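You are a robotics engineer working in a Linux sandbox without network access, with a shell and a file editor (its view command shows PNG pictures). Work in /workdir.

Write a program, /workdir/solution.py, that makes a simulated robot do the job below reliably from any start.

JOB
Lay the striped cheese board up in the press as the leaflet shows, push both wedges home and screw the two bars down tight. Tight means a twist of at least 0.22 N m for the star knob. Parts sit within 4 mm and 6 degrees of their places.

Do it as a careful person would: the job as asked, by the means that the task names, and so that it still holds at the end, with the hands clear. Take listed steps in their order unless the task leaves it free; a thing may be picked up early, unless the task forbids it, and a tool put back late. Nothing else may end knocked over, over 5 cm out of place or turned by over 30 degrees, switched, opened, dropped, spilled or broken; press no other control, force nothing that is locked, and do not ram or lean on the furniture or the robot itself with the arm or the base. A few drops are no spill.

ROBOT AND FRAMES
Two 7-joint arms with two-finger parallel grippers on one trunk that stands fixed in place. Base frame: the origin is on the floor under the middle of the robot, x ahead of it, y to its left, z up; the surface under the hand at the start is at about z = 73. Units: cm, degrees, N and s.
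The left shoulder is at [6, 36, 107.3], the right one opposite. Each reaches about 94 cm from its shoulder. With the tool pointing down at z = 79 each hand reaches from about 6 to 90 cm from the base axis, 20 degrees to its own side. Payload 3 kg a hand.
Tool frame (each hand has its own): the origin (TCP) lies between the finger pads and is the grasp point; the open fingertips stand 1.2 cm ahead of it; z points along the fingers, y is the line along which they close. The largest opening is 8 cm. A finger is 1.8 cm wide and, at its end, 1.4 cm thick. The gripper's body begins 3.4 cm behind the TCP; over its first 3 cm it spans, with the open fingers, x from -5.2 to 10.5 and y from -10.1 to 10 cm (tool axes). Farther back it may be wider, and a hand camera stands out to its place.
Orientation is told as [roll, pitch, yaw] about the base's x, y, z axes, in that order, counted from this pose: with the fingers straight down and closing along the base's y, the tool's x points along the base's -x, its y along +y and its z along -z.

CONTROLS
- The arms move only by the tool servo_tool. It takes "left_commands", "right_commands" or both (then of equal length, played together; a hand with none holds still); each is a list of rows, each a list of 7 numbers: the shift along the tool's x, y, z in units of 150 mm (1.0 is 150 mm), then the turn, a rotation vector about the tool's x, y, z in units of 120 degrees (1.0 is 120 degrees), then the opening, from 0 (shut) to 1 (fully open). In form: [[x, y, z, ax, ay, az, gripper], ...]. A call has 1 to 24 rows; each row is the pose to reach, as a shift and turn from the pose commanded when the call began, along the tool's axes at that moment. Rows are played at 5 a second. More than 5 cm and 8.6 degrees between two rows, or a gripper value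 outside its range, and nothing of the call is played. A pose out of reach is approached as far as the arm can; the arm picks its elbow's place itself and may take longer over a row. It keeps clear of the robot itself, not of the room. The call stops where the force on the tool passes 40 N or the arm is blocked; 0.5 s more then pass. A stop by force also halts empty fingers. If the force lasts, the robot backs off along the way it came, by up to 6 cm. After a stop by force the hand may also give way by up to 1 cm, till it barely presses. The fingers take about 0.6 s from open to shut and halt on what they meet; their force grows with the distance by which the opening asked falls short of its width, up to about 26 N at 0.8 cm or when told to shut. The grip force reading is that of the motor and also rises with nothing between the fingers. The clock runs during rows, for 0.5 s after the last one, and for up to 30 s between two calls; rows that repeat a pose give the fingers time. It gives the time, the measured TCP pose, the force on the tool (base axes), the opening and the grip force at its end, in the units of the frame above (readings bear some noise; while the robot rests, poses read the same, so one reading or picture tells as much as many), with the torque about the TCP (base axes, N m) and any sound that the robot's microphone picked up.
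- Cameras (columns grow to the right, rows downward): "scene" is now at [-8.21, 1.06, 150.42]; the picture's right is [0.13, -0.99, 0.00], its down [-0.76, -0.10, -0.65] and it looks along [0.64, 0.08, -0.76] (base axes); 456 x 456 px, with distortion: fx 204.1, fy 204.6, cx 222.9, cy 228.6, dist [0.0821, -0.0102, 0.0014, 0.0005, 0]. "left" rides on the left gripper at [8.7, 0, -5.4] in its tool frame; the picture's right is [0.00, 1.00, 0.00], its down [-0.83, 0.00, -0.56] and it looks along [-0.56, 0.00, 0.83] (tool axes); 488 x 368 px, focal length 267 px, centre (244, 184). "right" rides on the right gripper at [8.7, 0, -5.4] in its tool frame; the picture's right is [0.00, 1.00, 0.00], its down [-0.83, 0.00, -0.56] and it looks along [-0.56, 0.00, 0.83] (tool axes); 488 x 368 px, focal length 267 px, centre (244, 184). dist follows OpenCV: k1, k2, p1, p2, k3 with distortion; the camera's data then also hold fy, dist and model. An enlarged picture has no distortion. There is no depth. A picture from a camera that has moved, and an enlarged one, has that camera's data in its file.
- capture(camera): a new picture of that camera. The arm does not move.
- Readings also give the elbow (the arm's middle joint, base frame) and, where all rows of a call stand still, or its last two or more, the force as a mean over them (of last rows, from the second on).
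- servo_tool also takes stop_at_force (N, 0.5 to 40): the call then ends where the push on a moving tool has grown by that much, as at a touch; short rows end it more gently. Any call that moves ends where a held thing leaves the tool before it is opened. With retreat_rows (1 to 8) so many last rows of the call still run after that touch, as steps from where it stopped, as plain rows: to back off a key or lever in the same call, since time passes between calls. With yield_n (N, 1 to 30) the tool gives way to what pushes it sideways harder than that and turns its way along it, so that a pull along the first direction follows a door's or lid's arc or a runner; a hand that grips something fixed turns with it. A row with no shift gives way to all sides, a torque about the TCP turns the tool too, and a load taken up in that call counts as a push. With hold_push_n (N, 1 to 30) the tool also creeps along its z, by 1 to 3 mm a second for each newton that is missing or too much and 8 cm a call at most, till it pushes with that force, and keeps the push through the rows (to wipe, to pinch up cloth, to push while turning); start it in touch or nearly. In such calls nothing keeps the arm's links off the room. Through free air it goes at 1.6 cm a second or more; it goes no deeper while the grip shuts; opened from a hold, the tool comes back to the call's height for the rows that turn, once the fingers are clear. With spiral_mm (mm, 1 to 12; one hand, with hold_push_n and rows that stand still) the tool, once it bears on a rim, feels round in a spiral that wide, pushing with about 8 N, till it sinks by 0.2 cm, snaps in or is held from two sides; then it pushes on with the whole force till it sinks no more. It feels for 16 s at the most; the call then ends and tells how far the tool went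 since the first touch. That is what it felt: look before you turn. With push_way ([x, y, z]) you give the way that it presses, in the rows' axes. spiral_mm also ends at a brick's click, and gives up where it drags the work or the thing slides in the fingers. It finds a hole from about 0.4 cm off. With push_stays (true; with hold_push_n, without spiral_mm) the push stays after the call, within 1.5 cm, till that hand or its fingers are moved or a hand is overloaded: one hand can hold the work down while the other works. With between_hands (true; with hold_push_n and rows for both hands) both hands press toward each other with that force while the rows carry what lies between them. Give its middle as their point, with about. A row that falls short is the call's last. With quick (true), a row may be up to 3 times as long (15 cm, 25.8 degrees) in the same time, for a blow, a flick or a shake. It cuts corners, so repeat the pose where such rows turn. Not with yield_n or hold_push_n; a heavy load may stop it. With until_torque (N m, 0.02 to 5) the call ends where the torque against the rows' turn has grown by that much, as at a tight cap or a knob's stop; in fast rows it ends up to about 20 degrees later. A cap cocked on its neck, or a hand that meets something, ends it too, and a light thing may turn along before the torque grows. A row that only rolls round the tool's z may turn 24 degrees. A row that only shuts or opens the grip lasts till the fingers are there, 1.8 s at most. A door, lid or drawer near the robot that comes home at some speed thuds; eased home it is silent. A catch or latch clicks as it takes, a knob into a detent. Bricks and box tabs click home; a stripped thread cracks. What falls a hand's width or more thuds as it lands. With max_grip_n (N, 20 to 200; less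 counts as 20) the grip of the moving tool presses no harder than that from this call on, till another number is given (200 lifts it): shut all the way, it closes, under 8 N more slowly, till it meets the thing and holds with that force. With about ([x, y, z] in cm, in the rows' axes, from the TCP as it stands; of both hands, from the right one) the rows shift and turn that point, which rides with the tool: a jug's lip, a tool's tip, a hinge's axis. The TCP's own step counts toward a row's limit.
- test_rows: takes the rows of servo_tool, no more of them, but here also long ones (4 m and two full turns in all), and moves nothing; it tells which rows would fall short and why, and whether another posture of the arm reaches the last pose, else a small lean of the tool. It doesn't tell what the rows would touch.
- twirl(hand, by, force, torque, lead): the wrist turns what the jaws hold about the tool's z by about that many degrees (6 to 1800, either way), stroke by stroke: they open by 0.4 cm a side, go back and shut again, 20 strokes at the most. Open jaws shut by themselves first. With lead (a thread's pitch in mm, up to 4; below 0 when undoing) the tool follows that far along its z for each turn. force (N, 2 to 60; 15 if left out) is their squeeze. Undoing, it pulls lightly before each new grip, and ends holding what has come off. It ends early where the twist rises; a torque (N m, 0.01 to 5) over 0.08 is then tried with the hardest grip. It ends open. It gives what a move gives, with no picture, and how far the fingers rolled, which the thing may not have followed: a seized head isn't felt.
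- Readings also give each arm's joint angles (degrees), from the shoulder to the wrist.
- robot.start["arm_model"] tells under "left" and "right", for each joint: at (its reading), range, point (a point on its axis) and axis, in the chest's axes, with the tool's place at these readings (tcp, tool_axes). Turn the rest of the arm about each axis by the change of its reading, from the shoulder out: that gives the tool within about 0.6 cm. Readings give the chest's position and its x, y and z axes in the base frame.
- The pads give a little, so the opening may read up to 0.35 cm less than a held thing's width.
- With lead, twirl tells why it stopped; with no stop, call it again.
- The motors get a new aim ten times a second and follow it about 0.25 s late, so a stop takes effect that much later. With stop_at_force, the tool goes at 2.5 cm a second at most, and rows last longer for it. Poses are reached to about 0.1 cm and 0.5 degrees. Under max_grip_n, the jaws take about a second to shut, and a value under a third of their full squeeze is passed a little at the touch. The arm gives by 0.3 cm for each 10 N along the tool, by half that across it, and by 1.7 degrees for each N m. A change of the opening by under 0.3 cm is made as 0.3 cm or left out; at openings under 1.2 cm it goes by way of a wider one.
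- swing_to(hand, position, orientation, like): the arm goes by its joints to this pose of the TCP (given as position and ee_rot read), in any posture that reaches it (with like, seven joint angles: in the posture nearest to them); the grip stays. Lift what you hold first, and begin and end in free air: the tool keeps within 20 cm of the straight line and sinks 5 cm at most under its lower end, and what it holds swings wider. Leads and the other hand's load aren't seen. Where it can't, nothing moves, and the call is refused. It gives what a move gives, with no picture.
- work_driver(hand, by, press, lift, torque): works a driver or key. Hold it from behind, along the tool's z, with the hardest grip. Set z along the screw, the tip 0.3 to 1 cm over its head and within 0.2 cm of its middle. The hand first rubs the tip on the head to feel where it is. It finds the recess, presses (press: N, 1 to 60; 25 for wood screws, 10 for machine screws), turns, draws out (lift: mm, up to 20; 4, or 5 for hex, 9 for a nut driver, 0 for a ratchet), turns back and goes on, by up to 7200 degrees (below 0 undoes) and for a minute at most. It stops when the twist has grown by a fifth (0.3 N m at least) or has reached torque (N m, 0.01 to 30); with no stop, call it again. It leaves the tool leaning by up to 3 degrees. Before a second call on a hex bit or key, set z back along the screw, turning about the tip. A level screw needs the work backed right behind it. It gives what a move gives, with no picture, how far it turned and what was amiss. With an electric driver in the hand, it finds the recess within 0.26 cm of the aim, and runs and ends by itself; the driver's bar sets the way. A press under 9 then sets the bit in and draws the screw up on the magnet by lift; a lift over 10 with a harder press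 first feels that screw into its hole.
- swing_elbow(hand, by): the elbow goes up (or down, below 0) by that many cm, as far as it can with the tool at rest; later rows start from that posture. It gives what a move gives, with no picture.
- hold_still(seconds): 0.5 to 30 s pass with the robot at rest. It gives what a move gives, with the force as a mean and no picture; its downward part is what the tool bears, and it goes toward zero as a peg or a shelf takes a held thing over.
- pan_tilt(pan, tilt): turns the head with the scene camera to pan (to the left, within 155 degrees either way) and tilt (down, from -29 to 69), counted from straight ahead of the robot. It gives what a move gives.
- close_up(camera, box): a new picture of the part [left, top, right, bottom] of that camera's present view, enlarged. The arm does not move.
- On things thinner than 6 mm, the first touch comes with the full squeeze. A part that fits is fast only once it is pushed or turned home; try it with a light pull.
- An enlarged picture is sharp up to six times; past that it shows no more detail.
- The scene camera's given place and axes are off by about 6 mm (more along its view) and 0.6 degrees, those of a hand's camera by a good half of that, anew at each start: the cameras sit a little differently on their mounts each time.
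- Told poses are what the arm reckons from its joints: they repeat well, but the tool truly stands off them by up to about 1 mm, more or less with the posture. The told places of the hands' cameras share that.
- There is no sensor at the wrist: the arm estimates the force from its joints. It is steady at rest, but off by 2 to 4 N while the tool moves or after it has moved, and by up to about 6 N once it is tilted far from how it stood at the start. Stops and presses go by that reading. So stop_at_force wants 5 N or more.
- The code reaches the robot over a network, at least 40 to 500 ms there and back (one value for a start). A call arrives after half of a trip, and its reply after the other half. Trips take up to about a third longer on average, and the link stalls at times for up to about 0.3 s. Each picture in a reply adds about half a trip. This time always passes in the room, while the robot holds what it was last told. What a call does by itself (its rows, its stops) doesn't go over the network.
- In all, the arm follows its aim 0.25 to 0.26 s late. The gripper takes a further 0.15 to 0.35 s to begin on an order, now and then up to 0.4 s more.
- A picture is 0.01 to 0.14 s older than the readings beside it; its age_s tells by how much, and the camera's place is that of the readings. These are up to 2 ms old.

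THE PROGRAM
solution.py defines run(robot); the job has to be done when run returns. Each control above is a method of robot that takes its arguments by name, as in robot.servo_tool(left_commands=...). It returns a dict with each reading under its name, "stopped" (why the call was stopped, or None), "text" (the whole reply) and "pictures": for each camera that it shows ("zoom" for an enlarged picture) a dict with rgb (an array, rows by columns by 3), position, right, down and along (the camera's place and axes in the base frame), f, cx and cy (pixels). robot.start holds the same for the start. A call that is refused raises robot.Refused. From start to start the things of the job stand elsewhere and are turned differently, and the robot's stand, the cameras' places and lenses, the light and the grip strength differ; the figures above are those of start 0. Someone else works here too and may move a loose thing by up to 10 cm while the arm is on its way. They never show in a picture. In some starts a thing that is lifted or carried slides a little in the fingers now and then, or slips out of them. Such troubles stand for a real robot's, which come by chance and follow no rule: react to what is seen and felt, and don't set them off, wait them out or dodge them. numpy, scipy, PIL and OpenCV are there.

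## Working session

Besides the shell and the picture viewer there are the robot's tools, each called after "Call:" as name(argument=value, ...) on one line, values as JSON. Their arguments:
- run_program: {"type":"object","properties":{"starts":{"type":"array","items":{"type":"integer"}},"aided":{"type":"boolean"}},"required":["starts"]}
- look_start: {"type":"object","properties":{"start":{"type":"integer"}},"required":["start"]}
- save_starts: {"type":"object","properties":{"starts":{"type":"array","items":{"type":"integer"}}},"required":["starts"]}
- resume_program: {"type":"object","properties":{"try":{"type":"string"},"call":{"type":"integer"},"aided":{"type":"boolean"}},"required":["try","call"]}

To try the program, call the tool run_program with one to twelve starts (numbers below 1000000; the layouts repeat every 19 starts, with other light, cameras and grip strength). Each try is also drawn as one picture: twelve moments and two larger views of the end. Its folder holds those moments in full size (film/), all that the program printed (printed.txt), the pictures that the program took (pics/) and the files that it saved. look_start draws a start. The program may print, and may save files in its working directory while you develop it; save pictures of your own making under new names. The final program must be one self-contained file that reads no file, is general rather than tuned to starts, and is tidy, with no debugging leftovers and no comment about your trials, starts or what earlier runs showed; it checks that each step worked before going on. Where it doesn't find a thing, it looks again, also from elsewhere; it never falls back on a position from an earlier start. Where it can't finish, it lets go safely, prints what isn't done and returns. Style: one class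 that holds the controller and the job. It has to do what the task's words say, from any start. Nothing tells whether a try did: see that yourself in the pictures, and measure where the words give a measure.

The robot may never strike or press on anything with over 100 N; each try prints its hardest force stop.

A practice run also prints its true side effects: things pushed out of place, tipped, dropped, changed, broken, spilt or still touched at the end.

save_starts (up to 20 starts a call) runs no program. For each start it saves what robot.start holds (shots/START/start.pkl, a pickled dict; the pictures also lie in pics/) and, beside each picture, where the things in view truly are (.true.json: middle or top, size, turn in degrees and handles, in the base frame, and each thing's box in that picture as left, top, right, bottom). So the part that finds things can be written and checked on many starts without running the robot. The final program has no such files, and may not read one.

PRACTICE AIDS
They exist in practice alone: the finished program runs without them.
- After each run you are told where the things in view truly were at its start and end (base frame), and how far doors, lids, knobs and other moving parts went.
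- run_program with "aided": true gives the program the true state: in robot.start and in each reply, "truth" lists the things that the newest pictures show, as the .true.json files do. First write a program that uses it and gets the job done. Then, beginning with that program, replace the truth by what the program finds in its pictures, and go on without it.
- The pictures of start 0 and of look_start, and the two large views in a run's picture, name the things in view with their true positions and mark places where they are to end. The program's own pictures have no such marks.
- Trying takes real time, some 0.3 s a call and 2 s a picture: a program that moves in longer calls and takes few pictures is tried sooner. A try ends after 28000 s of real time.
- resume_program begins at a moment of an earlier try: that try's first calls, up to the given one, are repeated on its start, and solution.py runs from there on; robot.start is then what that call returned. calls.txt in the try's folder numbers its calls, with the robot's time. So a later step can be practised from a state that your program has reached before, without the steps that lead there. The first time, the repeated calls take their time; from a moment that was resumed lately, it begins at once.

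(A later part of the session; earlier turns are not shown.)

```bash
cd /workdir && cat src/00_head.py src/05_const.py src/30_motion.py src/65_pick.py
```

```text
"""Lays up the striped cheese board in its press, wedges it and screws the two bars down.

Lengths are in cm, angles in degrees, poses are 4 x 4 matrices in the base frame. Parts are
found by fitting their drawn edges to the pictures of the hand cameras, which are first
calibrated on the press itself.
"""
import contextlib
import functools
import itertools
from collections import Counter, defaultdict
from types import SimpleNamespace as Record

import cv2
import numpy as np
from scipy.spatial import ConvexHull, cKDTree
from scipy.spatial.transform import Rotation

OTHER = {"left": "right", "right": "left"}
UP = np.array([0.0, 0.0, 1.0])
SIDE = {"left": 1, "right": -1}

# The robot.
FINGERS_DOWN = np.diag([-1.0, 1.0, -1.0])
CAMERA_MOUNT = np.array([[0, -0.8263, -0.5632, 8.7], [1, 0, 0, 0],
                         [0, -0.5632, 0.8263, -5.4], [0, 0, 0, 1]])
FINGERTIP = 1.22
WIDEST = 8.0
PAD_GIVE = 0.07
FOLDED, WRIST_REACH = 23.5, 71.6
MID_ROLL = -45
PARKED_JOINTS = [-22, -35, 0, 149, 0, 66, -22]

# The press, about the middle of its floor.
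FENCE = 11.2
PRESS_FOOT = 2.72
STUD_TOP = 5.2
STUDS = [(8.22, 12.27), (8.22, -12.27), (-8.22, 12.27), (-8.22, -12.27)]
LEAD = 1.25
RUN_DOWN = 1480
TWIST = 0.3
TIGHT = 0.25

# How firmly a fit is held at its first pose, along and about the base axes.
FREE = (0, 0, 0, 0, 0, 0)
LEVEL = (0, 0, 0, 1e6, 1e6, 0)
SLIDING = (0, 0, 1e7, 1e6, 1e6, 0)
RESTING = (600, 600, 1e7, 1e6, 1e6, 20)
IN_FINGERS = (300, 3e3, 1e3, 1e3, 3, 100)
DAMPING = np.array([20, 20, 20, 0.05, 0.05, 0.05])
BENCH = 73.0
OVERHEAD = BENCH + 31

# The leaflet's order of the strips, from the plain rail to the pockets.
PATTERN = ["brown", "cream", "red", "cream", "orange", "brown",
           "orange", "cream", "red", "cream", "brown"]
COUNTS = Counter(PATTERN, wedge=2, bar=2, knob=4)
BEAMS = ("brown", "orange", "cream", "red", "bar")

# Upper faces in balanced light: log of the lightness L + 16, and a and b as shares of it.
TINTS = {"brown": (3.95, 0.18, 0.23), "orange": (4.3, 0.26, 0.54), "cream": (4.62, 0.0, 0.14),
         "red": (4.08, 0.62, 0.45), "bar": (4.47, 0.07, 0.27), "wedge": (4.22, 0.13, 0.37),
         "knob": (3.6, 0.02, -0.01)}
SHADING = (1, 0.03, 0.15)
RAIL_COLOUR = np.array([207.0, 180.0, 142.0])
LEAST_SCORE = 0.36
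SURE_SCORE = 0.58
CLEAR_SCORE = 0.7
MOUNT_STIFFNESS = (500, 500, 200, 500, 500, 500)

class CheeseBoardJob:
    """Controls both arms and does the job."""

    def __init__(self, robot):
        self.robot = robot
        self.reading = robot.start
        self.opening = {hand: min(robot.start[hand + "_gripper_width"], WIDEST) for hand in SIDE}
        chest = pose(robot.start["chest position"], np.transpose(robot.start["chest axes"]))
        self.shoulder = {hand: carry(chest, (6, 36 * side, 0)) for hand, side in SIDE.items()}
        self.whole_picture = {hand: robot.capture(camera=hand)["pictures"][hand] for hand in SIDE}
        self.mount_error = {}
        self.balance = {}
        self.press = self.ground = self.ground_tree = self.far_edge = self.clutter = None
        self.leaflets, self.decoys = np.zeros((0, 3)), []
        self.loose, self.seated, self.blocked = [], [], []
        self.held = self.stray = self.lost = None
        self.troubled = False
        self.chance = np.random.default_rng(0)

    @contextlib.contextmanager
    def patience(self):
        """Ends an attempt that meets a setback, so that another one can follow."""
        self.troubled = False
        try:
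            yield
        except (InterruptedError, self.robot.Refused) as trouble:
            print(f"Trying again: {trouble}")
            self.log("TROUBLE", trouble)  # DEV
            self.troubled = True

    # ---------------------------------------------------------------- moving

    def tool(self, hand):
        axes = Rotation.from_euler("xyz", self.reading[hand + "_ee_rot"], degrees=True)
        return pose(self.reading[hand + "_position"], axes.as_matrix() @ FINGERS_DOWN)

    def width(self, hand):
        return self.reading[hand + "_gripper_width"]

    def force(self, hand):
        return np.array(self.reading[hand + "_force"])

    def twist(self, hand):
        return self.reading[hand + "_ft_torque"][2]

    @staticmethod
    def hand_pose(place, yaw, lean=(0, 0, 0)):
        """Fingers down, turned by yaw, then leant by a level rotation vector."""
        return pose(place, turn(lean) @ turn(UP * yaw) @ FINGERS_DOWN)

    def heading(self, hand, tool, near=MID_ROLL):
        """A pose's yaw, unwound as the last joint has to take it, its lean and that joint."""
        lean = swing(-UP, tool[:3, 2])
        yaw = bearing(-turn(-lean) @ tool[:3, 0])
        outward = bearing(tool[:3, 3] - 20.7 * tool[:3, 2] - self.shoulder[hand])
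        joint = wrap(SIDE[hand] * (yaw - outward) - near) + near
        return outward + SIDE[hand] * joint, lean, joint

    def winding(self, hand, tool):
        """How far a pose takes the last joint from the middle of its range."""
        return abs(self.heading(hand, tool)[2] - MID_ROLL)

    def stretch(self, hand, tool):
        """How far the wrist has to be from the shoulder for a pose."""
        flange = tool[:3, 3] - 20.7 * tool[:3, 2] - self.shoulder[hand]
        along = flange @ tool[:3, 2]
        return np.hypot(along, np.linalg.norm(flange - along * tool[:3, 2]) - 8.8)

    def line(self, hand, start, goal, step=4.0):
        """Poses from start to goal, a row apart; a wide turn goes the way the last joint can."""
        roll = self.reading[hand + "_joint angles"][6]
        yaw_a, lean_a, joint = self.heading(hand, start, roll)
        shift = goal[:3, 3] - start[:3, 3]
        slight = close(raised(start, shift[2]), goal, 15, 30)
        yaw_b, lean_b, _ = self.heading(hand, goal, joint if slight else MID_ROLL)
        angle = abs(yaw_b - yaw_a) + np.linalg.norm(lean_b - lean_a)
        count = 1 + int(max(np.linalg.norm(shift) / step, angle / min(8.4, 6 + step / 2, 6 * step)))
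        return [self.hand_pose(start[:3, 3] + shift * k, yaw_a + (yaw_b - yaw_a) * k,
                               lean_a + (lean_b - lean_a) * k)
                for k in np.arange(1, count + 1) / count]

    def play(self, hand, poses, **options):
        """Runs through the poses; False if the robot stopped or fell short on the way."""
        while poses:
            poses = self.line(hand, self.tool(hand), poses[0], 4.8) + poses[1:]
            now, poses = poses[:24], poses[24:]
            steps = [inverse(self.tool(hand)) @ goal for goal in now]
            rows = [np.r_[s[:3, 3] / 15, turn_of(s) / 120, self.opening[hand] / WIDEST].tolist()
                    for s in steps]
            self.reading = self.robot.servo_tool(**{hand + "_commands": rows}, **options)
            if self.reading["stopped"] or not close(self.tool(hand), now[-1], 1.0, 3):
                return False
        return True

    def move(self, hand, goal, step=4.0, **options):
        return self.play(hand, self.line(hand, self.tool(hand), goal, step), **options)

    def settle(self, hand, goal):
        """Goes to a pose in free air and takes out what error is left."""
        for _ in range(3):
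            if not close(self.tool(hand), goal, 0.04, 0.18):
                self.move(hand, goal, 1.5)
        if not close(self.tool(hand), goal, 0.3, 1.5):
            raise InterruptedError(f"the {hand} arm falls short")

    def jaws(self, hand, opening, **options):
        self.opening[hand] = float(np.clip(opening, 0, WIDEST))
        self.play(hand, [self.tool(hand)] * 3, **options)

    def rest(self, hand, goal):
        """Goes to a pose in free air and waits for the picture to stand still."""
        return self.play(hand, self.line(hand, self.tool(hand), goal) + [goal])

    def within_reach(self, hand, tool, spare=2.0):
        """The pose, moved toward the shoulder or away from it as far as it has to be."""
        inward = unit((self.shoulder[hand] - tool[:3, 3]) * (1, 1, 0))
        stretch = self.stretch(hand, tool)
        excess = stretch - np.clip(stretch, FOLDED + spare, WRIST_REACH - spare)
        return pose(inward * excess) @ tool

    # ---------------------------------------------------------------- picking up

    def nearest_hand(self, at):
        return min(SIDE, key=lambda hand: np.linalg.norm(self.shoulder[hand] - at[:3, 3]))

    def look_twice(self, hand, points, aside):
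        """Two close views of some points, from either side of a place with a free line of sight."""
        def blocked(eye):
            gaps = self.clutter[:, None] - np.linspace(points.mean(0), eye, 12)[2:]
            return np.any((np.linalg.norm(gaps[..., :2], axis=2) < 1.3) & (gaps[..., 2] > 0))

        size = np.linalg.norm(np.ptp(points, axis=0))
        pairs = [[points.mean(0) + (-0.45 * size, shift, 17 + 0.12 * size) + way * np.array(aside)
                  for way in (SIDE[hand], -SIDE[hand])] for shift in (0, 4, -4, 8, -8, 11, -11)]
        return [self.look_from(hand, eye, points)
                for eye in min(pairs, key=lambda pair: sum(map(blocked, pair)))]

    def refound(self, views, part, slide=1.5, roll=0):
        """The part as the views show it near the pose that it was thought to have."""
        blockers = self.blockers(views, carry(part.at, part.shape.skin), self.known(part))
        guesses = [turned(part.at @ spin((roll, 0, 0)), UP * k * 20 / part.shape.half[0])
                   for k in range(-3, 3)]
        near = self.hunt(views, part.shape, guesses, (slide, 1.5, 0.5), 0.25, 2, blockers,
                         spin(UP * bearing(part.at[:3, 0])))
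        finds = [self.judged(views, part.kind, at, blockers) for at in [part.at] + near]
        found = self.slid_right(views, self.polished(views, finds, blockers, 3, 0.35), blockers)
        return self.turned_right(views, found, blockers)

    def inspect(self, part, again=True):
        """Measures a loose part from close by, twice if it has moved; gives its score."""
        around = carry(part.at, corners(-part.shape.half - 1.5, part.shape.half + 1.5))
        across = unit(np.cross(UP, part.at[:3, 0])) if part.shape.ends else np.array([0, 1.2, 0])
        views = self.look_twice(self.nearest_hand(part.at), around, 6 * across)
        found = self.refound(views, part)
        for enough, roll in ((CLEAR_SCORE, 0), (0.55, 30), (0.5, -30)):
            if found.score < enough:
                rival = (self.refound(views, part, 11, roll) if part.shape.ends else
                         self.small_near(views, part.kind, found.at[:3, 3], self.known(part)))
                found = rival if rival.score > found.score + 0.02 else found
        self.log("inspected", part.kind, found.at[:3, 3], found.at[:3, 0], found.at[:3, 2], found.score, self.truth_error(found))  # DEV
        moved = np.linalg.norm((found.at - part.at)[:3, 3]) > 1.5
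        part.at, part.score = levelled(found.at, 16 / part.shape.half[0]), found.score
        if again and moved and part.score > 0.3:
            return self.inspect(part, False)
        if not part.shape.ends and self.flatness(views, part.at) > 0.9:
            self.write_off(part)
        return part.score

    def write_off(self, part):
        """Notes that what was taken for a part is something else."""
        self.log("decoy", part.kind, part.at[:3, 3])  # DEV
        if not self.over_press(part.at, 1):
            self.decoys.append((part.kind, part.at))
            part.score = 0

    @staticmethod
    def grasp_in(shape, stance, offset, depth, pitch=0, askew=(0, 0, 0), aside=0, cost=0.0):
        """A tool's pose on a part, and the grip, or the part's pose in the tool's frame, it gives.

        The tool may come askew and off-centre, since the closing jaws draw the part square.
        """
        points = carry(inverse(stance), shape.points)
        middle, width = (points[:, 1].min() + points[:, 1].max()) / 2, np.ptp(points[:, 1])
        top = points[np.abs(points[:, 1] - middle) > 0.46 * width, 2].max()
        tool = (stance @ pose((-offset, middle, top - depth / 2)) @ spin((0, pitch, 0))
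                @ pose(UP * (FINGERTIP - depth / 2), FINGERS_DOWN))
        return Record(grip=inverse(tool), width=width, depth=depth, cost=cost,
                      tool=turned(tool, stance[:3, :3] @ askew) @ pose((0, aside, 0)),
                      trusted=not aside and (shape is not KNOB or abs(askew[0]) < 6))

    def grasps(self, part, depth, draws=0):
        """Ways to take a part from above, the plainest first: the usual ones, or some at random."""
        shape, found = part.shape, []
        if shape.ends:
            skews, offsets, pitches, cants = (0,), (0, -1.5, 1.5, -3.5, 3, 5.5), (0, 12), (0,)
        else:
            skews, offsets, pitches = (0, -15, 15, -30, 30), (0,), (0, 12, 24, 35, 44, 52)
            cants = (0, -16, 16, -27, 27)
        stances = [stance for stance in shape.stances if (part.at @ stance)[2, 2] > 0.68]
        for stance in stances:
            roll = np.degrees(np.arctan2(*(part.at @ stance)[2, 1:3]))
            ways = itertools.product(
                skews, offsets, {min(depth, deep) for deep in (depth, 1.15, 0.75, 0.3)},
                cants if abs(roll) < 10 else (0, 0.35 * roll, 0.7 * roll, roll),
                {way * pitch for pitch in pitches for way in (-1, 1)}, [0])
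            if draws:
                least, most = (-30, -0.7, 0.3, -32, -58, -1.7), (30, 0.7, depth, 32, 58, 1.7)
                ways = self.chance.uniform(least, most, (draws // len(stances), 6))
            for skew, offset, deep, cant, pitch, aside in ways:
                cost = (0.5 * abs(offset) + 2 * abs(aside) + 4 * (depth - deep) + 0.15 * abs(skew)
                        + abs(pitch) * (0.3 if shape.ends else 0.05) + (cant / 12) ** 2
                        + abs(cant - roll) * (0.05 if shape.ends else 0.3)
                        + part.misses * self.chance.uniform(0, 4))
                if deep > 0.7 or abs(pitch) > 30 and abs(cant - roll) < 8:
                    found.append((stance, shape.offset + offset, deep, pitch,
                                  (cant - roll, 0, skew), aside, cost))
        return (self.grasp_in(shape, *way) for way in sorted(found, key=lambda way: way[-1]))

    @staticmethod
    def span(shape, grip):
        """How wide the jaws have to be for a part that lies so between them."""
        return 2 * np.abs(carry(grip, shape.points)[:, 1]).max()

    def plan_grasp(self, part, step, draws=0, best=None):
        """The best free grasp: one that serves at the seat, else one that can right the part."""
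        obstacles = self.obstacles(part.at[:3, 3], 34, part)
        hands = [self.nearest_hand(part.at), OTHER[self.nearest_hand(part.at)]]
        wide = 1.0 if part.shape.ends else 1.4
        for grasp, hand in ((g, h) for g in self.grasps(part, step.depth, draws) for h in hands):
            tool = part.at @ grasp.tool
            if best and best.cost < grasp.cost:
                break
            span = grasp.width if part.shape.ends else self.span(part.shape, inverse(grasp.tool))
            if (span > WIDEST - 0.5 or not self.comfortable(hand, tool)
                    or any(close(tool, tried, 1.2, 12) for tried in self.blocked)):
                continue
            cost = (grasp.cost + (hand != hands[0]) + self.detour(hand, grasp, step)
                    + 2 * max(self.stretch(hand, tool) + 1.5 - WRIST_REACH, 0)
                    + self.winding(hand, tool) / 400)
            for gap, care, toll in ((0.5, 0.4, 4), (wide, 1.0, 1), (wide, 2.2, 0)):
                opening = min(span + gap, WIDEST)
                if best and best.cost <= cost or self.headroom(tool, opening, obstacles, care) <= 0:
                    break
                if not best or cost + toll < best.cost:
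                    best = Record(**dict(vars(grasp), cost=cost + toll), hand=hand, part=part,
                                  opening=opening)
        return best

    def detour(self, hand, grasp, step):
        """The cost of what has to follow a grasp before the part can go to its seat."""
        if self.placing(hand, grasp, step) is not None:
            return 0
        return 10 + 0.2 * self.ways_to_rest(SHAPES[step.kind], grasp.grip)[0][0]

    @staticmethod
    def backed_off(tool, distance):
        """A pose moved up between the two faces that the fingers hold."""
        return pose(distance * unit(UP - tool[2, 1] * tool[:3, 1])) @ tool

    def close_on(self, grasp):
        """Takes a last look, feels down round the part and grips it."""
        hand, part = grasp.hand, grasp.part
        self.opening[hand] = grasp.opening
        self.travel(hand, self.backed_off(part.at @ grasp.tool, 4.3))
        views = [self.picture(hand)]
        blockers = self.blockers(views, carry(part.at, part.shape.skin), self.known(part))
        at = self.fit(views, part.shape, part.at, 0.3, RESTING, blockers)
        score = self.judged(views, part.kind, at, blockers).score
        self.log("last look", hand, (at - part.at)[:3, 3], score, "cost", grasp.cost, "rot", self.reading[hand + "_ee_rot"], "grip", grasp.grip[:3, 3])  # DEV
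        part.misses += 1
        if score < LEAST_SCORE / part.misses:
            raise InterruptedError(f"the {part.kind} is not where it was")
        part.at = at
        self.settle(hand, self.backed_off(at @ grasp.tool, 2.5))
        self.touch(hand, at @ grasp.tool, 7, 0.45)
        short = (self.tool(hand) - at @ grasp.tool)[:3, 3]
        if short[2] > max(grasp.depth - 0.7, 0.2):
            self.move(hand, self.backed_off(self.tool(hand), 3), 0.6)
            self.blocked.append(at @ grasp.tool)
            part.misses += 0.5
            raise InterruptedError(f"the fingers find no room round the {part.kind}")
        self.jaws(hand, 0, max_grip_n=200)
        self.log("closed", self.width(hand), grasp.width, short)  # DEV
        if not 1.4 * part.shape.half.min() < self.width(hand) < grasp.opening - 0.2:
            self.let_go(hand, grasp.opening - self.width(hand))
            part.doubts += 4 * (part.score < SURE_SCORE)
            raise InterruptedError(f"the fingers missed the {part.kind}")
        other = grasp.grip @ spin((90, 0, 0)) if part.shape.ends else inverse(grasp.tool)
        misfits = [abs(self.span(part.shape, grip) - PAD_GIVE - self.width(hand))
                   for grip in (grasp.grip, other)]
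        if misfits[1] < misfits[0] - (0.02 if part.shape.ends else 0.15):
            grasp.grip, grasp.trusted = other, bool(part.shape.ends)
        grasp.grip = pose(-short @ self.tool(hand)[:3, :3] * (1, 0, 1)) @ grasp.grip
        self.held, grasp.width = grasp, self.width(hand)
        self.forget(part)

    def regard_load(self):
        """Measures how the held part lies in the fingers now; gives the view that shows it."""
        def merit(at):
            slide = np.abs(carry(at, shape.points) - carry(held.grip, shape.points)).max()
            return (0.7 * self.support(views, shape.fine, at)
                    + 0.3 * self.support(views, shape.tips, at) - 0.12 * np.sqrt(slide))

        held, shape = self.held, self.held.part.shape
        view = self.picture(held.hand)
        if self.width(held.hand) < 0.8:
            raise InterruptedError(f"the {held.part.kind} slipped out")
        views = [Record(**dict(vars(view), camera=inverse(self.tool(held.hand)) @ view.camera))]
        if shape.ends:
            views[0].free = np.pad(np.ones_like(view.free[3:-3, 3:-3]), 3)
        pitches, keep = (np.arange(-16, 17), 5) if shape.ends else (0.8 * np.arange(-8, 9), 3)
        guesses = [spin((0, pitch * 11 / shape.half.max(), 0)) @ held.grip for pitch in pitches]
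        guesses = [held.grip] + self.hunt(views, shape.fine, guesses, (2, 0, 1), 0.15, keep)
        best = max((self.fit(views, shape.fine, at, 0.3, IN_FINGERS) for at in guesses), key=merit)
        self.log("load", self.width(held.hand), np.array([merit(best)]), (best - held.grip)[:3, 3], turn_of(best @ inverse(held.grip)), self.truth_error(Record(kind=held.part.kind, at=self.tool(held.hand) @ best)))  # DEV
        if merit(best) > 0.33:
            held.grip = best
        return view

    def take_up(self, step):
        """Picks up the handiest part for a step, or makes room round one if none is free."""
        parts, seat = self.lying(step.kind), self.press @ step.seat

        def effort(part):
            grasp = self.plan_grasp(part, step)
            return ((grasp.cost if grasp else 60) + 20 * max(SURE_SCORE - part.score, 0)
                    + 0.03 * np.linalg.norm((part.at - seat)[:3, 3]))

        fresh = [part for part in parts if part is self.stray]
        part = self.stray = fresh[0] if fresh else min(parts, key=effort)
        if self.inspect(part) < SURE_SCORE:
            part.doubts += 1
            if part.doubts > 7:
                self.write_off(part)
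        if part.score < 0.33:
            self.forget(part)
            self.lost = part
        elif self.on_track(part, step):
            self.forget(part)
            self.finish(self.nearest_hand(seat), part, step)
        else:
            grasp = self.plan_grasp(part, step)
            if not part.shape.ends and (grasp is None or grasp.cost > 20):
                grasp = self.plan_grasp(part, step, 12000, grasp)
            if grasp is None or part.misses > 2:
                self.drag(part, step)
            else:
                self.close_on(grasp)
                self.lift(grasp.hand, part)

    def lift(self, hand, part):
        """Raises the part just gripped, unless it turns out to be fast to something."""
        start = self.tool(hand)
        if self.touch(hand, self.backed_off(start, 3.5), 9, 0.5):
            self.jaws(hand, 0)
            if self.width(hand) > 0.8:
                self.touch(hand, start, 20, 0.25)
                self.loose.append(part)
                self.let_go(hand)
                raise InterruptedError(f"the {part.kind} is stuck")
        part.misses, part.doubts, self.blocked = 0, 0, []
        self.regard_load()
```

```bash
cd /workdir && cat src/60_room.py src/67_regrip.py
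```

```text
    # ---------------------------------------------------------------- keeping clear of things

    def obstacles(self, centre, radius, but=None):
        """Points of all things near a place, each with how wide a berth it needs."""
        known = np.vstack([carry(self.press, PRESS.skin)]
                          + [carry(part.at, part.shape.skin) for part in self.known(but)])
        points = np.vstack([known, self.clutter])
        berths = np.r_[np.full(len(known), 0.25), np.full(len(self.clutter), 0.9)]
        near = np.linalg.norm(points[:, :2] - centre[:2], axis=1) < radius
        return Record(points=points[near], berths=berths[near])

    def headroom(self, tool, opening, obstacles, care=1.0, load=None):
        """How far a hand, with the load that it may hold, could sink before it met something."""
        shape = hand_shape(round(opening, 1))
        solids = list(shape.solids)
        low = np.vstack([carry(tool, shape.body) - 0.3 * UP,
                         carry(tool, shape.fingers) + 0.15 * UP])
        if load:
            solids.append((carry(load.grip, load.part.shape.points),
                           moved_planes(load.grip, load.part.shape.hull)))
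            low = np.vstack([low, carry(tool, solids[-1][0])])
        rooms = [np.min(low[:, 2] - self.ground_at(low)[0])]
        for k, (piece, planes) in enumerate(solids):
            (west, south, _), (east, north, _) = np.sort(carry(tool, piece), 0)[[0, -1]]
            x, y, _ = obstacles.points.T
            under = (x > west - 3) & (x < east + 3) & (y > south - 3) & (y < north + 3)
            if under.any():
                rooms.append(room_below(moved_planes(tool, planes), obstacles.points[under],
                                        care * (obstacles.berths[under] + 0.5 * (k >= 4))))
        return min(rooms)

    def comfortable(self, hand, tool):
        """Whether an arm takes a pose with its wrist well bent, and inside the bench's far edge."""
        outward = (tool[:3, 3] - self.shoulder[hand]) * (1, 1, 0)
        lean = 90 - angle_between(outward, tool[:3, 2])
        return (FOLDED < self.stretch(hand, tool) < WRIST_REACH
                and self.winding(hand, tool) < 148
                and carry(tool, hand_shape(0).body)[:, 0].max() < self.far_edge
                and lean < max(np.linalg.norm(outward) - 35, 12))

    def parking(self, hand):
        return self.hand_pose((40, 50 * SIDE[hand], OVERHEAD), 0)

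    def park(self, hand):
        if not close(self.parking(hand), self.tool(hand), 2, 10):
            self.go_over(hand, self.parking(hand))

    def straighten(self, hand):
        """Brings the elbow back on top, since it creeps sideways over many moves."""
        if abs(self.reading[hand + "_joint angles"][2]) < 35:
            return
        self.log("straighten", hand, self.reading[hand + "_joint angles"])  # DEV
        with contextlib.suppress(InterruptedError):
            self.park(hand)
        if self.tool(hand)[2, 3] > OVERHEAD - 8:
            with contextlib.suppress(self.robot.Refused):
                self.reading = self.robot.swing_to(
                    hand=hand, position=self.parking(hand)[:3, 3].tolist(), orientation=[0, 0, 0],
                    like=PARKED_JOINTS)
            self.log("straightened", self.reading[hand + "_joint angles"], self.reading["stopped"])  # DEV

    def travel(self, hand, goal):
        """Sends the other hand out of the way, then goes to a pose in free air."""
        self.park(OTHER[hand])
        self.go_over(hand, goal)

    def go_over(self, hand, goal):
        """Goes up, across at the lowest height that clears everything, and down to a pose."""
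        start = self.tool(hand)
        ends = np.array([start[:3, 3], goal[:3, 3]])
        obstacles = self.obstacles(ends.mean(0), np.linalg.norm(ends[1] - ends[0]) / 2 + 28)
        load = self.held if self.held and self.held.hand == hand else None
        opening = max(self.width(hand), self.opening[hand])
        spare = 4.5 if load and load.part.shape.ends else 2.3
        height = max(at[2, 3] + spare - self.headroom(at, opening, obstacles, 2, load)
                     for at in [start] + self.line(hand, start, goal, 2.0))
        stops = [start] + [raised(at, max(height - at[2, 3], 0)) for at in (start, goal)] + [goal]
        poses = [self.within_reach(hand, at, -0.1)
                 for a, b, step in zip(stops, stops[1:], (2.5, 4.0, 2.0))
                 for at in self.line(hand, a, b, step)]
        if not self.play(hand, poses + poses[-1:]):
            raise InterruptedError(self.reading["stopped"] or f"the {hand} arm falls short")

    def hover(self, hand, tool):
        """Goes as near to a pose as the hand can safely get."""
        tool = self.within_reach(hand, tool)
        room = self.headroom(tool, self.opening[hand], self.obstacles(tool[:3, 3], 20), 2)
        self.travel(hand, raised(tool, max(2.4 - room, 0)))

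    def look_from(self, hand, eye, points):
        """An enlarged view of some points from about that place."""
        self.opening[hand] = WIDEST
        self.hover(hand, pose(eye, FINGERS_DOWN) @ pose(-CAMERA_MOUNT[:3, 3]))
        return self.picture(hand, points)

    def touch(self, hand, goal, force=6, step=0.3):
        """Moves gently toward a pose; True if the hand met something on the way."""
        return not self.move(hand, goal, step, stop_at_force=force)

    def let_go(self, hand, by=1.0):
        """Opens a little and draws the fingers out along themselves, then upward."""
        self.jaws(hand, self.width(hand) + by)
        self.held = None
        self.move(hand, raised(self.tool(hand) @ pose((0, 0, -2)), 2.5), 1.0)

    # ---------------------------------------------------------------- parts that lie badly

    def ways_out(self, hand, part, whim):
        """Level directions that bring a part into the open and within reach, the best first."""
        skin = carry(part.at, part.shape.skin)
        others = self.obstacles(part.at[:3, 3], 200, part).points
        fixed = np.vstack([self.ground, self.clutter, carry(self.press, PRESS.skin)]
                          + [carry(other.at, other.shape.skin) for other in self.seated])
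        trees = [(cKDTree(points[points[:, 2] > skin[:, 2].min() + height, :2]), enough, weight)
                 for points, height, enough, weight in (
                     (fixed, 0.7, 3, 1.0), (others, 0.7, 3, 0.3), (others, 6, 12, 0.3))]

        def openness(points):
            reach = np.linalg.norm((points.mean(0) - self.shoulder[hand])[:2])
            return (sum(weight * np.minimum(tree.query(points[:, :2])[0], enough).mean()
                        for tree, enough, weight in trees)
                    + 0.5 * self.ground_at(points)[1].mean() - 0.3 * max(reach - 76, 0))

        def merit(way):
            lengthwise = abs(way @ part.at[:3, 0]) * bool(part.shape.ends)
            return (sum(openness(skin + way * k) for k in (1, 2, 3, 4.5)) - 1.5 * lengthwise
                    + self.chance.uniform(0, 3 * whim))

        return sorted(np.insert(circle(1, 24), 2, 0, 1), key=merit, reverse=True)[:7]

    def dragging(self, hand, part, way, whim):
        """The pose and opening with which a fingertip bears on a part, with room to draw it."""
        skin, obstacles = carry(part.at, part.shape.skin), self.obstacles(part.at[:3, 3], 34, part)
        top = np.r_[skin[skin[:, 2] > skin[:, 2].max() - 0.7, :2].mean(0), skin[:, 2].max()]
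        if part.shape.ends:
            top = part.at[:3, 3] + UP * (np.abs(part.at[2, 1:3]) @ part.shape.half[1:])
        outward, best = unit(np.cross(UP, self.shoulder[hand] - top)), None
        fancies = defaultdict(lambda: self.chance.uniform(0, whim))
        for lean, askew, yaw, behind, (opening, pieces) in itertools.product(
                (0, 15, 28, 37, 45), (0, -18, 18), range(0, 360, 12),
                (-0.3,) if part.shape.ends else (0.7, 0, -0.7),
                ((0, (0, 2)), (WIDEST, (0,)), (WIDEST, (2,)))):
            tool = self.hand_pose((0, 0, 0), yaw, turn(UP * askew) @ outward * lean)
            tips = carry(tool, np.vstack([hand_shape(opening).solids[k][0] for k in pieces]))
            low = tips[:, 2].min()
            tool[:3, 3] = top - behind * way - np.r_[tips[tips[:, 2] < low + 0.15, :2].mean(0), low]
            cost = (lean / 100 + 0.1 * bool(opening) + 0.5 * abs(tool[2, 1]) - 0.7 * behind
                    + 0.3 * max(self.stretch(hand, tool) + 1.5 - WRIST_REACH, 0)
                    - fancies[lean, askew, opening])
            lowest = carry(tool, hand_shape(opening).fingers)[:, 2].min()
            if (best and best.cost <= cost or lowest < skin[:, 2].min() + 0.6
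                    or not self.comfortable(hand, tool)):
                continue
            for care, weight in ((0.5, 3), (1.2, 0.5), (2.2, 0.2)):
                room = min(self.headroom(pose(way * k) @ tool, opening, obstacles, care) + k / 4
                           for k in (0, 4.5))
                cost += weight * np.clip(0.5 - room, 0, 2.5)
            if cost < (best.cost if best else 6):
                best = Record(tool=tool, opening=opening, way=way, cost=cost)
        return best

    def drag(self, part, step):
        """Draws a hemmed-in part into the open with a fingertip on its top, in ever new ways.

        It is then looked for like a lost one, since its neighbours may have moved along.
        """
        hand, whim = self.nearest_hand(part.at), np.clip(0.6 * (step.drags - 1), 0, 2.5)
        self.lost, part.misses, self.blocked = part, 0, []
        step.drags += 1
        plans = (self.dragging(hand, part, way, whim) for way in self.ways_out(hand, part, whim))
        plan = next(filter(None, plans), None)
        if plan is None:
            raise InterruptedError(f"a {part.kind} lies where no hand can get at it")
        self.log("drag", part.kind, plan.way, plan.cost, plan.opening, self.heading(hand, plan.tool)[:2])  # DEV
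        self.opening[hand] = plan.opening
        self.travel(hand, raised(plan.tool, 3))
        self.touch(hand, raised(plan.tool, -1.5), 5, 0.2)
        start = self.tool(hand)
        stroke = np.r_[0, 0:4.6:0.35, 4.2:2.2:-0.35] if part.shape.ends else np.r_[0, 0:5.5:0.3]
        self.play(hand, [pose(plan.way * k) @ start for k in stroke],
                  hold_push_n=7, push_way=(-start[2, :3]).tolist(), stop_at_force=20)
        self.log("dragged", (self.tool(hand) - plan.tool)[:3, 3], (start - plan.tool)[2, 3], self.force(hand), self.reading["stopped"])  # DEV
        self.move(hand, raised(self.tool(hand), 3), 1.0)
        part.at = pose(plan.way * 0.8 * stroke[-1]) @ part.at

    def hand_over(self):
        """Passes a beam to the other hand, which takes it by its other two faces."""
        giver, part, shape = self.held.hand, self.held.part, self.held.part.shape
        taker, offset = OTHER[giver], -self.held.grip[0, 3]
        lean = np.array([SIDE[giver] * 45, 0, 0])
        self.travel(giver, self.hand_pose((50 + offset, 0, BENCH + 24), 180, -lean))
        self.regard_load()
        at = self.tool(giver) @ self.held.grip
        wanted = inverse(self.hand_pose((0, 0, 0), 0, lean)) @ at
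        grasp = min((self.grasp_in(shape, stance, max(shape.offset, 9.5 - offset), shape.depth)
                     for stance in shape.stances),
                    key=lambda grasp: np.linalg.norm(turn_of(wanted @ grasp.tool)))
        self.opening[taker] = grasp.width + 1.2
        self.go_over(taker, at @ grasp.tool @ pose((0, 0, -14)))
        self.settle(taker, at @ grasp.tool @ pose((0, 0, -3)))
        if not self.touch(taker, at @ grasp.tool, 9, 0.45):
            self.jaws(taker, 0, max_grip_n=200)
        self.log("handover", self.width(taker), grasp.width, self.reading[taker + "_ee_rot"], self.force(taker), self.force(giver))  # DEV
        if abs(self.width(taker) - grasp.width) < 0.5:
            self.held = Record(**vars(grasp), hand=taker, part=part)
        empty = OTHER[self.held.hand]
        self.jaws(empty, max(self.width(empty), grasp.width) + 1.2)
        self.move(empty, self.tool(empty) @ pose((0, 0, -14)), 2.0)
        self.park(empty)
        self.regard_load()

    def free_spots(self, shape, axes, near):
        """Poses in which a part, so turned, would lie on bare level ground; the nearest first."""
        spots = self.level_grid((34, -46), (80, 47), 2.0, 0).reshape(-1, 3)
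        outline = thinned(shape.skin @ axes.T * (1, 1, 0), 2.0)
        outline = thinned((outline[:, None] + corners((-1.5, -1.5, 0), (1.5, 1.5, 0)))
                          .reshape(-1, 3), 2.0)
        points = (spots[:, None] + outline).reshape(-1, 3)
        heights, seen = (values.reshape(len(spots), -1) for values in self.ground_at(points))
        gaps = cKDTree(self.obstacles(near, 200).points[:, :2]).query(points[:, :2])[0]
        gaps = gaps.reshape(len(spots), -1).min(1)
        spots[:, 2] = np.median(heights, 1) - (shape.points @ axes.T)[:, 2].min()
        costs = (np.linalg.norm(spots - near, axis=1) + 60 * np.ptp(heights, axis=1)
                 + 60 * (1 - seen.mean(1)) - 8 * np.minimum(gaps, 3))
        low, high = np.percentile(self.ground[:, :2], (1, 99), axis=0)
        inside = ((points[:, :2] > low) & (points[:, :2] < high - 3)).reshape(len(spots), -1).all(1)
        fit = inside & (gaps > 1.1) & (np.ptp(heights, axis=1) < 0.8) & (seen.mean(1) > 0.6)
        return [pose(spot, axes) for spot in spots[fit][np.argsort(costs[fit])]]

    @staticmethod
    def ways_to_rest(shape, grip):
        """How a part so gripped can be laid on level ground, the most nearly upright way first.

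        Each way is given as its cost and as the upward direction in the tool's frame.
        """
        ups, ways = shape.ups @ grip[:3, :3].T, [(200, -UP)]
        tilts = arccos(np.max([shape.ups @ twin[:3, 2] for twin in shape.twins], 0))
        for ease in (0, 6, 12):
            leans = np.radians(np.maximum(arccos(-ups[:, 2:]) - ease, 0))
            eased = np.sin(leans) * unit(ups * (1, 1, 0)) - np.cos(leans) * UP
            spare = ((hand_shape(0).body @ eased.T).min(0)
                     - (carry(grip, shape.points) @ eased.T).min(0))
            costs = tilts + ease + 17 * leans[:, 0] + 4 * np.maximum(1.5 - spare, 0)
            fit = (leans[:, 0] < 1) & (spare > 0.35)
            ways += zip(costs[fit], eased[fit])
        return sorted(ways, key=lambda way: way[0])

    def resting_poses(self, step):
        """Places to put the held part down where the hand that is to seat it can take it."""
        held, shape, seat = self.held, self.held.part.shape, self.press @ step.seat
        shoulders = np.array([self.shoulder[hand] for hand in (held.hand, self.nearest_hand(seat))])
        near = shoulders.mean(0) * (1, 0.7, 0) + (52, 0, BENCH)

        def strain(tool):
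            along = abs((tool @ held.grip)[:3, 0] @ seat[:3, 0]) * bool(shape.ends)
            return self.winding(held.hand, pose(near) @ tool) / 150 - along + abs(tool[0, 2])

        def handy(at):
            reaches = np.linalg.norm((shoulders - at[:3, 3])[:, :2], axis=1)
            return (37 < reaches.min() and reaches.max() < 75
                    and self.comfortable(held.hand, at @ inverse(held.grip)))

        for _, up in self.ways_to_rest(shape, held.grip):
            way = self.hand_pose((0, 0, 0), 0, swing(FINGERS_DOWN @ up, UP))
            for tool in sorted((turned(way, UP * yaw) for yaw in range(0, 360, 30)), key=strain):
                spots = self.free_spots(shape, (tool @ held.grip)[:3, :3], near)
                yield from itertools.islice(filter(handy, spots), 25)

    def put_aside(self, step):
        """Sets the held part down in the open, to be taken anew."""
        held = self.held
        for at in self.resting_poses(step):
            tool = at @ inverse(held.grip)
            if self.headroom(tool, held.width + 1, self.obstacles(at[:3, 3], 34)) > 0:
                break
        else:
            if not held.part.shape.ends:
                raise RuntimeError(f"there is no room to put a {held.part.kind} down")
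            self.hand_over()
            return
        self.log("put aside", at[:3, 3], at[:3, 2], self.heading(held.hand, tool)[:2])  # DEV
        self.travel(held.hand, raised(tool, 5))
        self.regard_load()
        if not close(at, tool @ held.grip, 0.6, 6):
            return
        self.touch(held.hand, raised(tool, 0.6), 8, 0.5)
        self.touch(held.hand, raised(self.tool(held.hand), -1.4), 5, 0.2)
        if self.width(held.hand) < 0.8:
            raise InterruptedError(f"the {held.part.kind} slipped out")
        if self.tool(held.hand)[2, 3] > tool[2, 3] + 1.3:
            self.clutter = np.vstack([self.clutter, carry(at, held.part.shape.skin)])
            raise InterruptedError("something lies where the bench was bare")
        held.part.at = self.tool(held.hand) @ held.grip
        self.loose.append(held.part)
        self.let_go(held.hand)

    def change_grip(self, step):
        shape, grip = self.held.part.shape, self.held.grip
        if shape.ends and max(-(grip @ twin)[2, 2] for twin in shape.twins) < 0.5:
            self.hand_over()
        else:
            self.put_aside(step)
```

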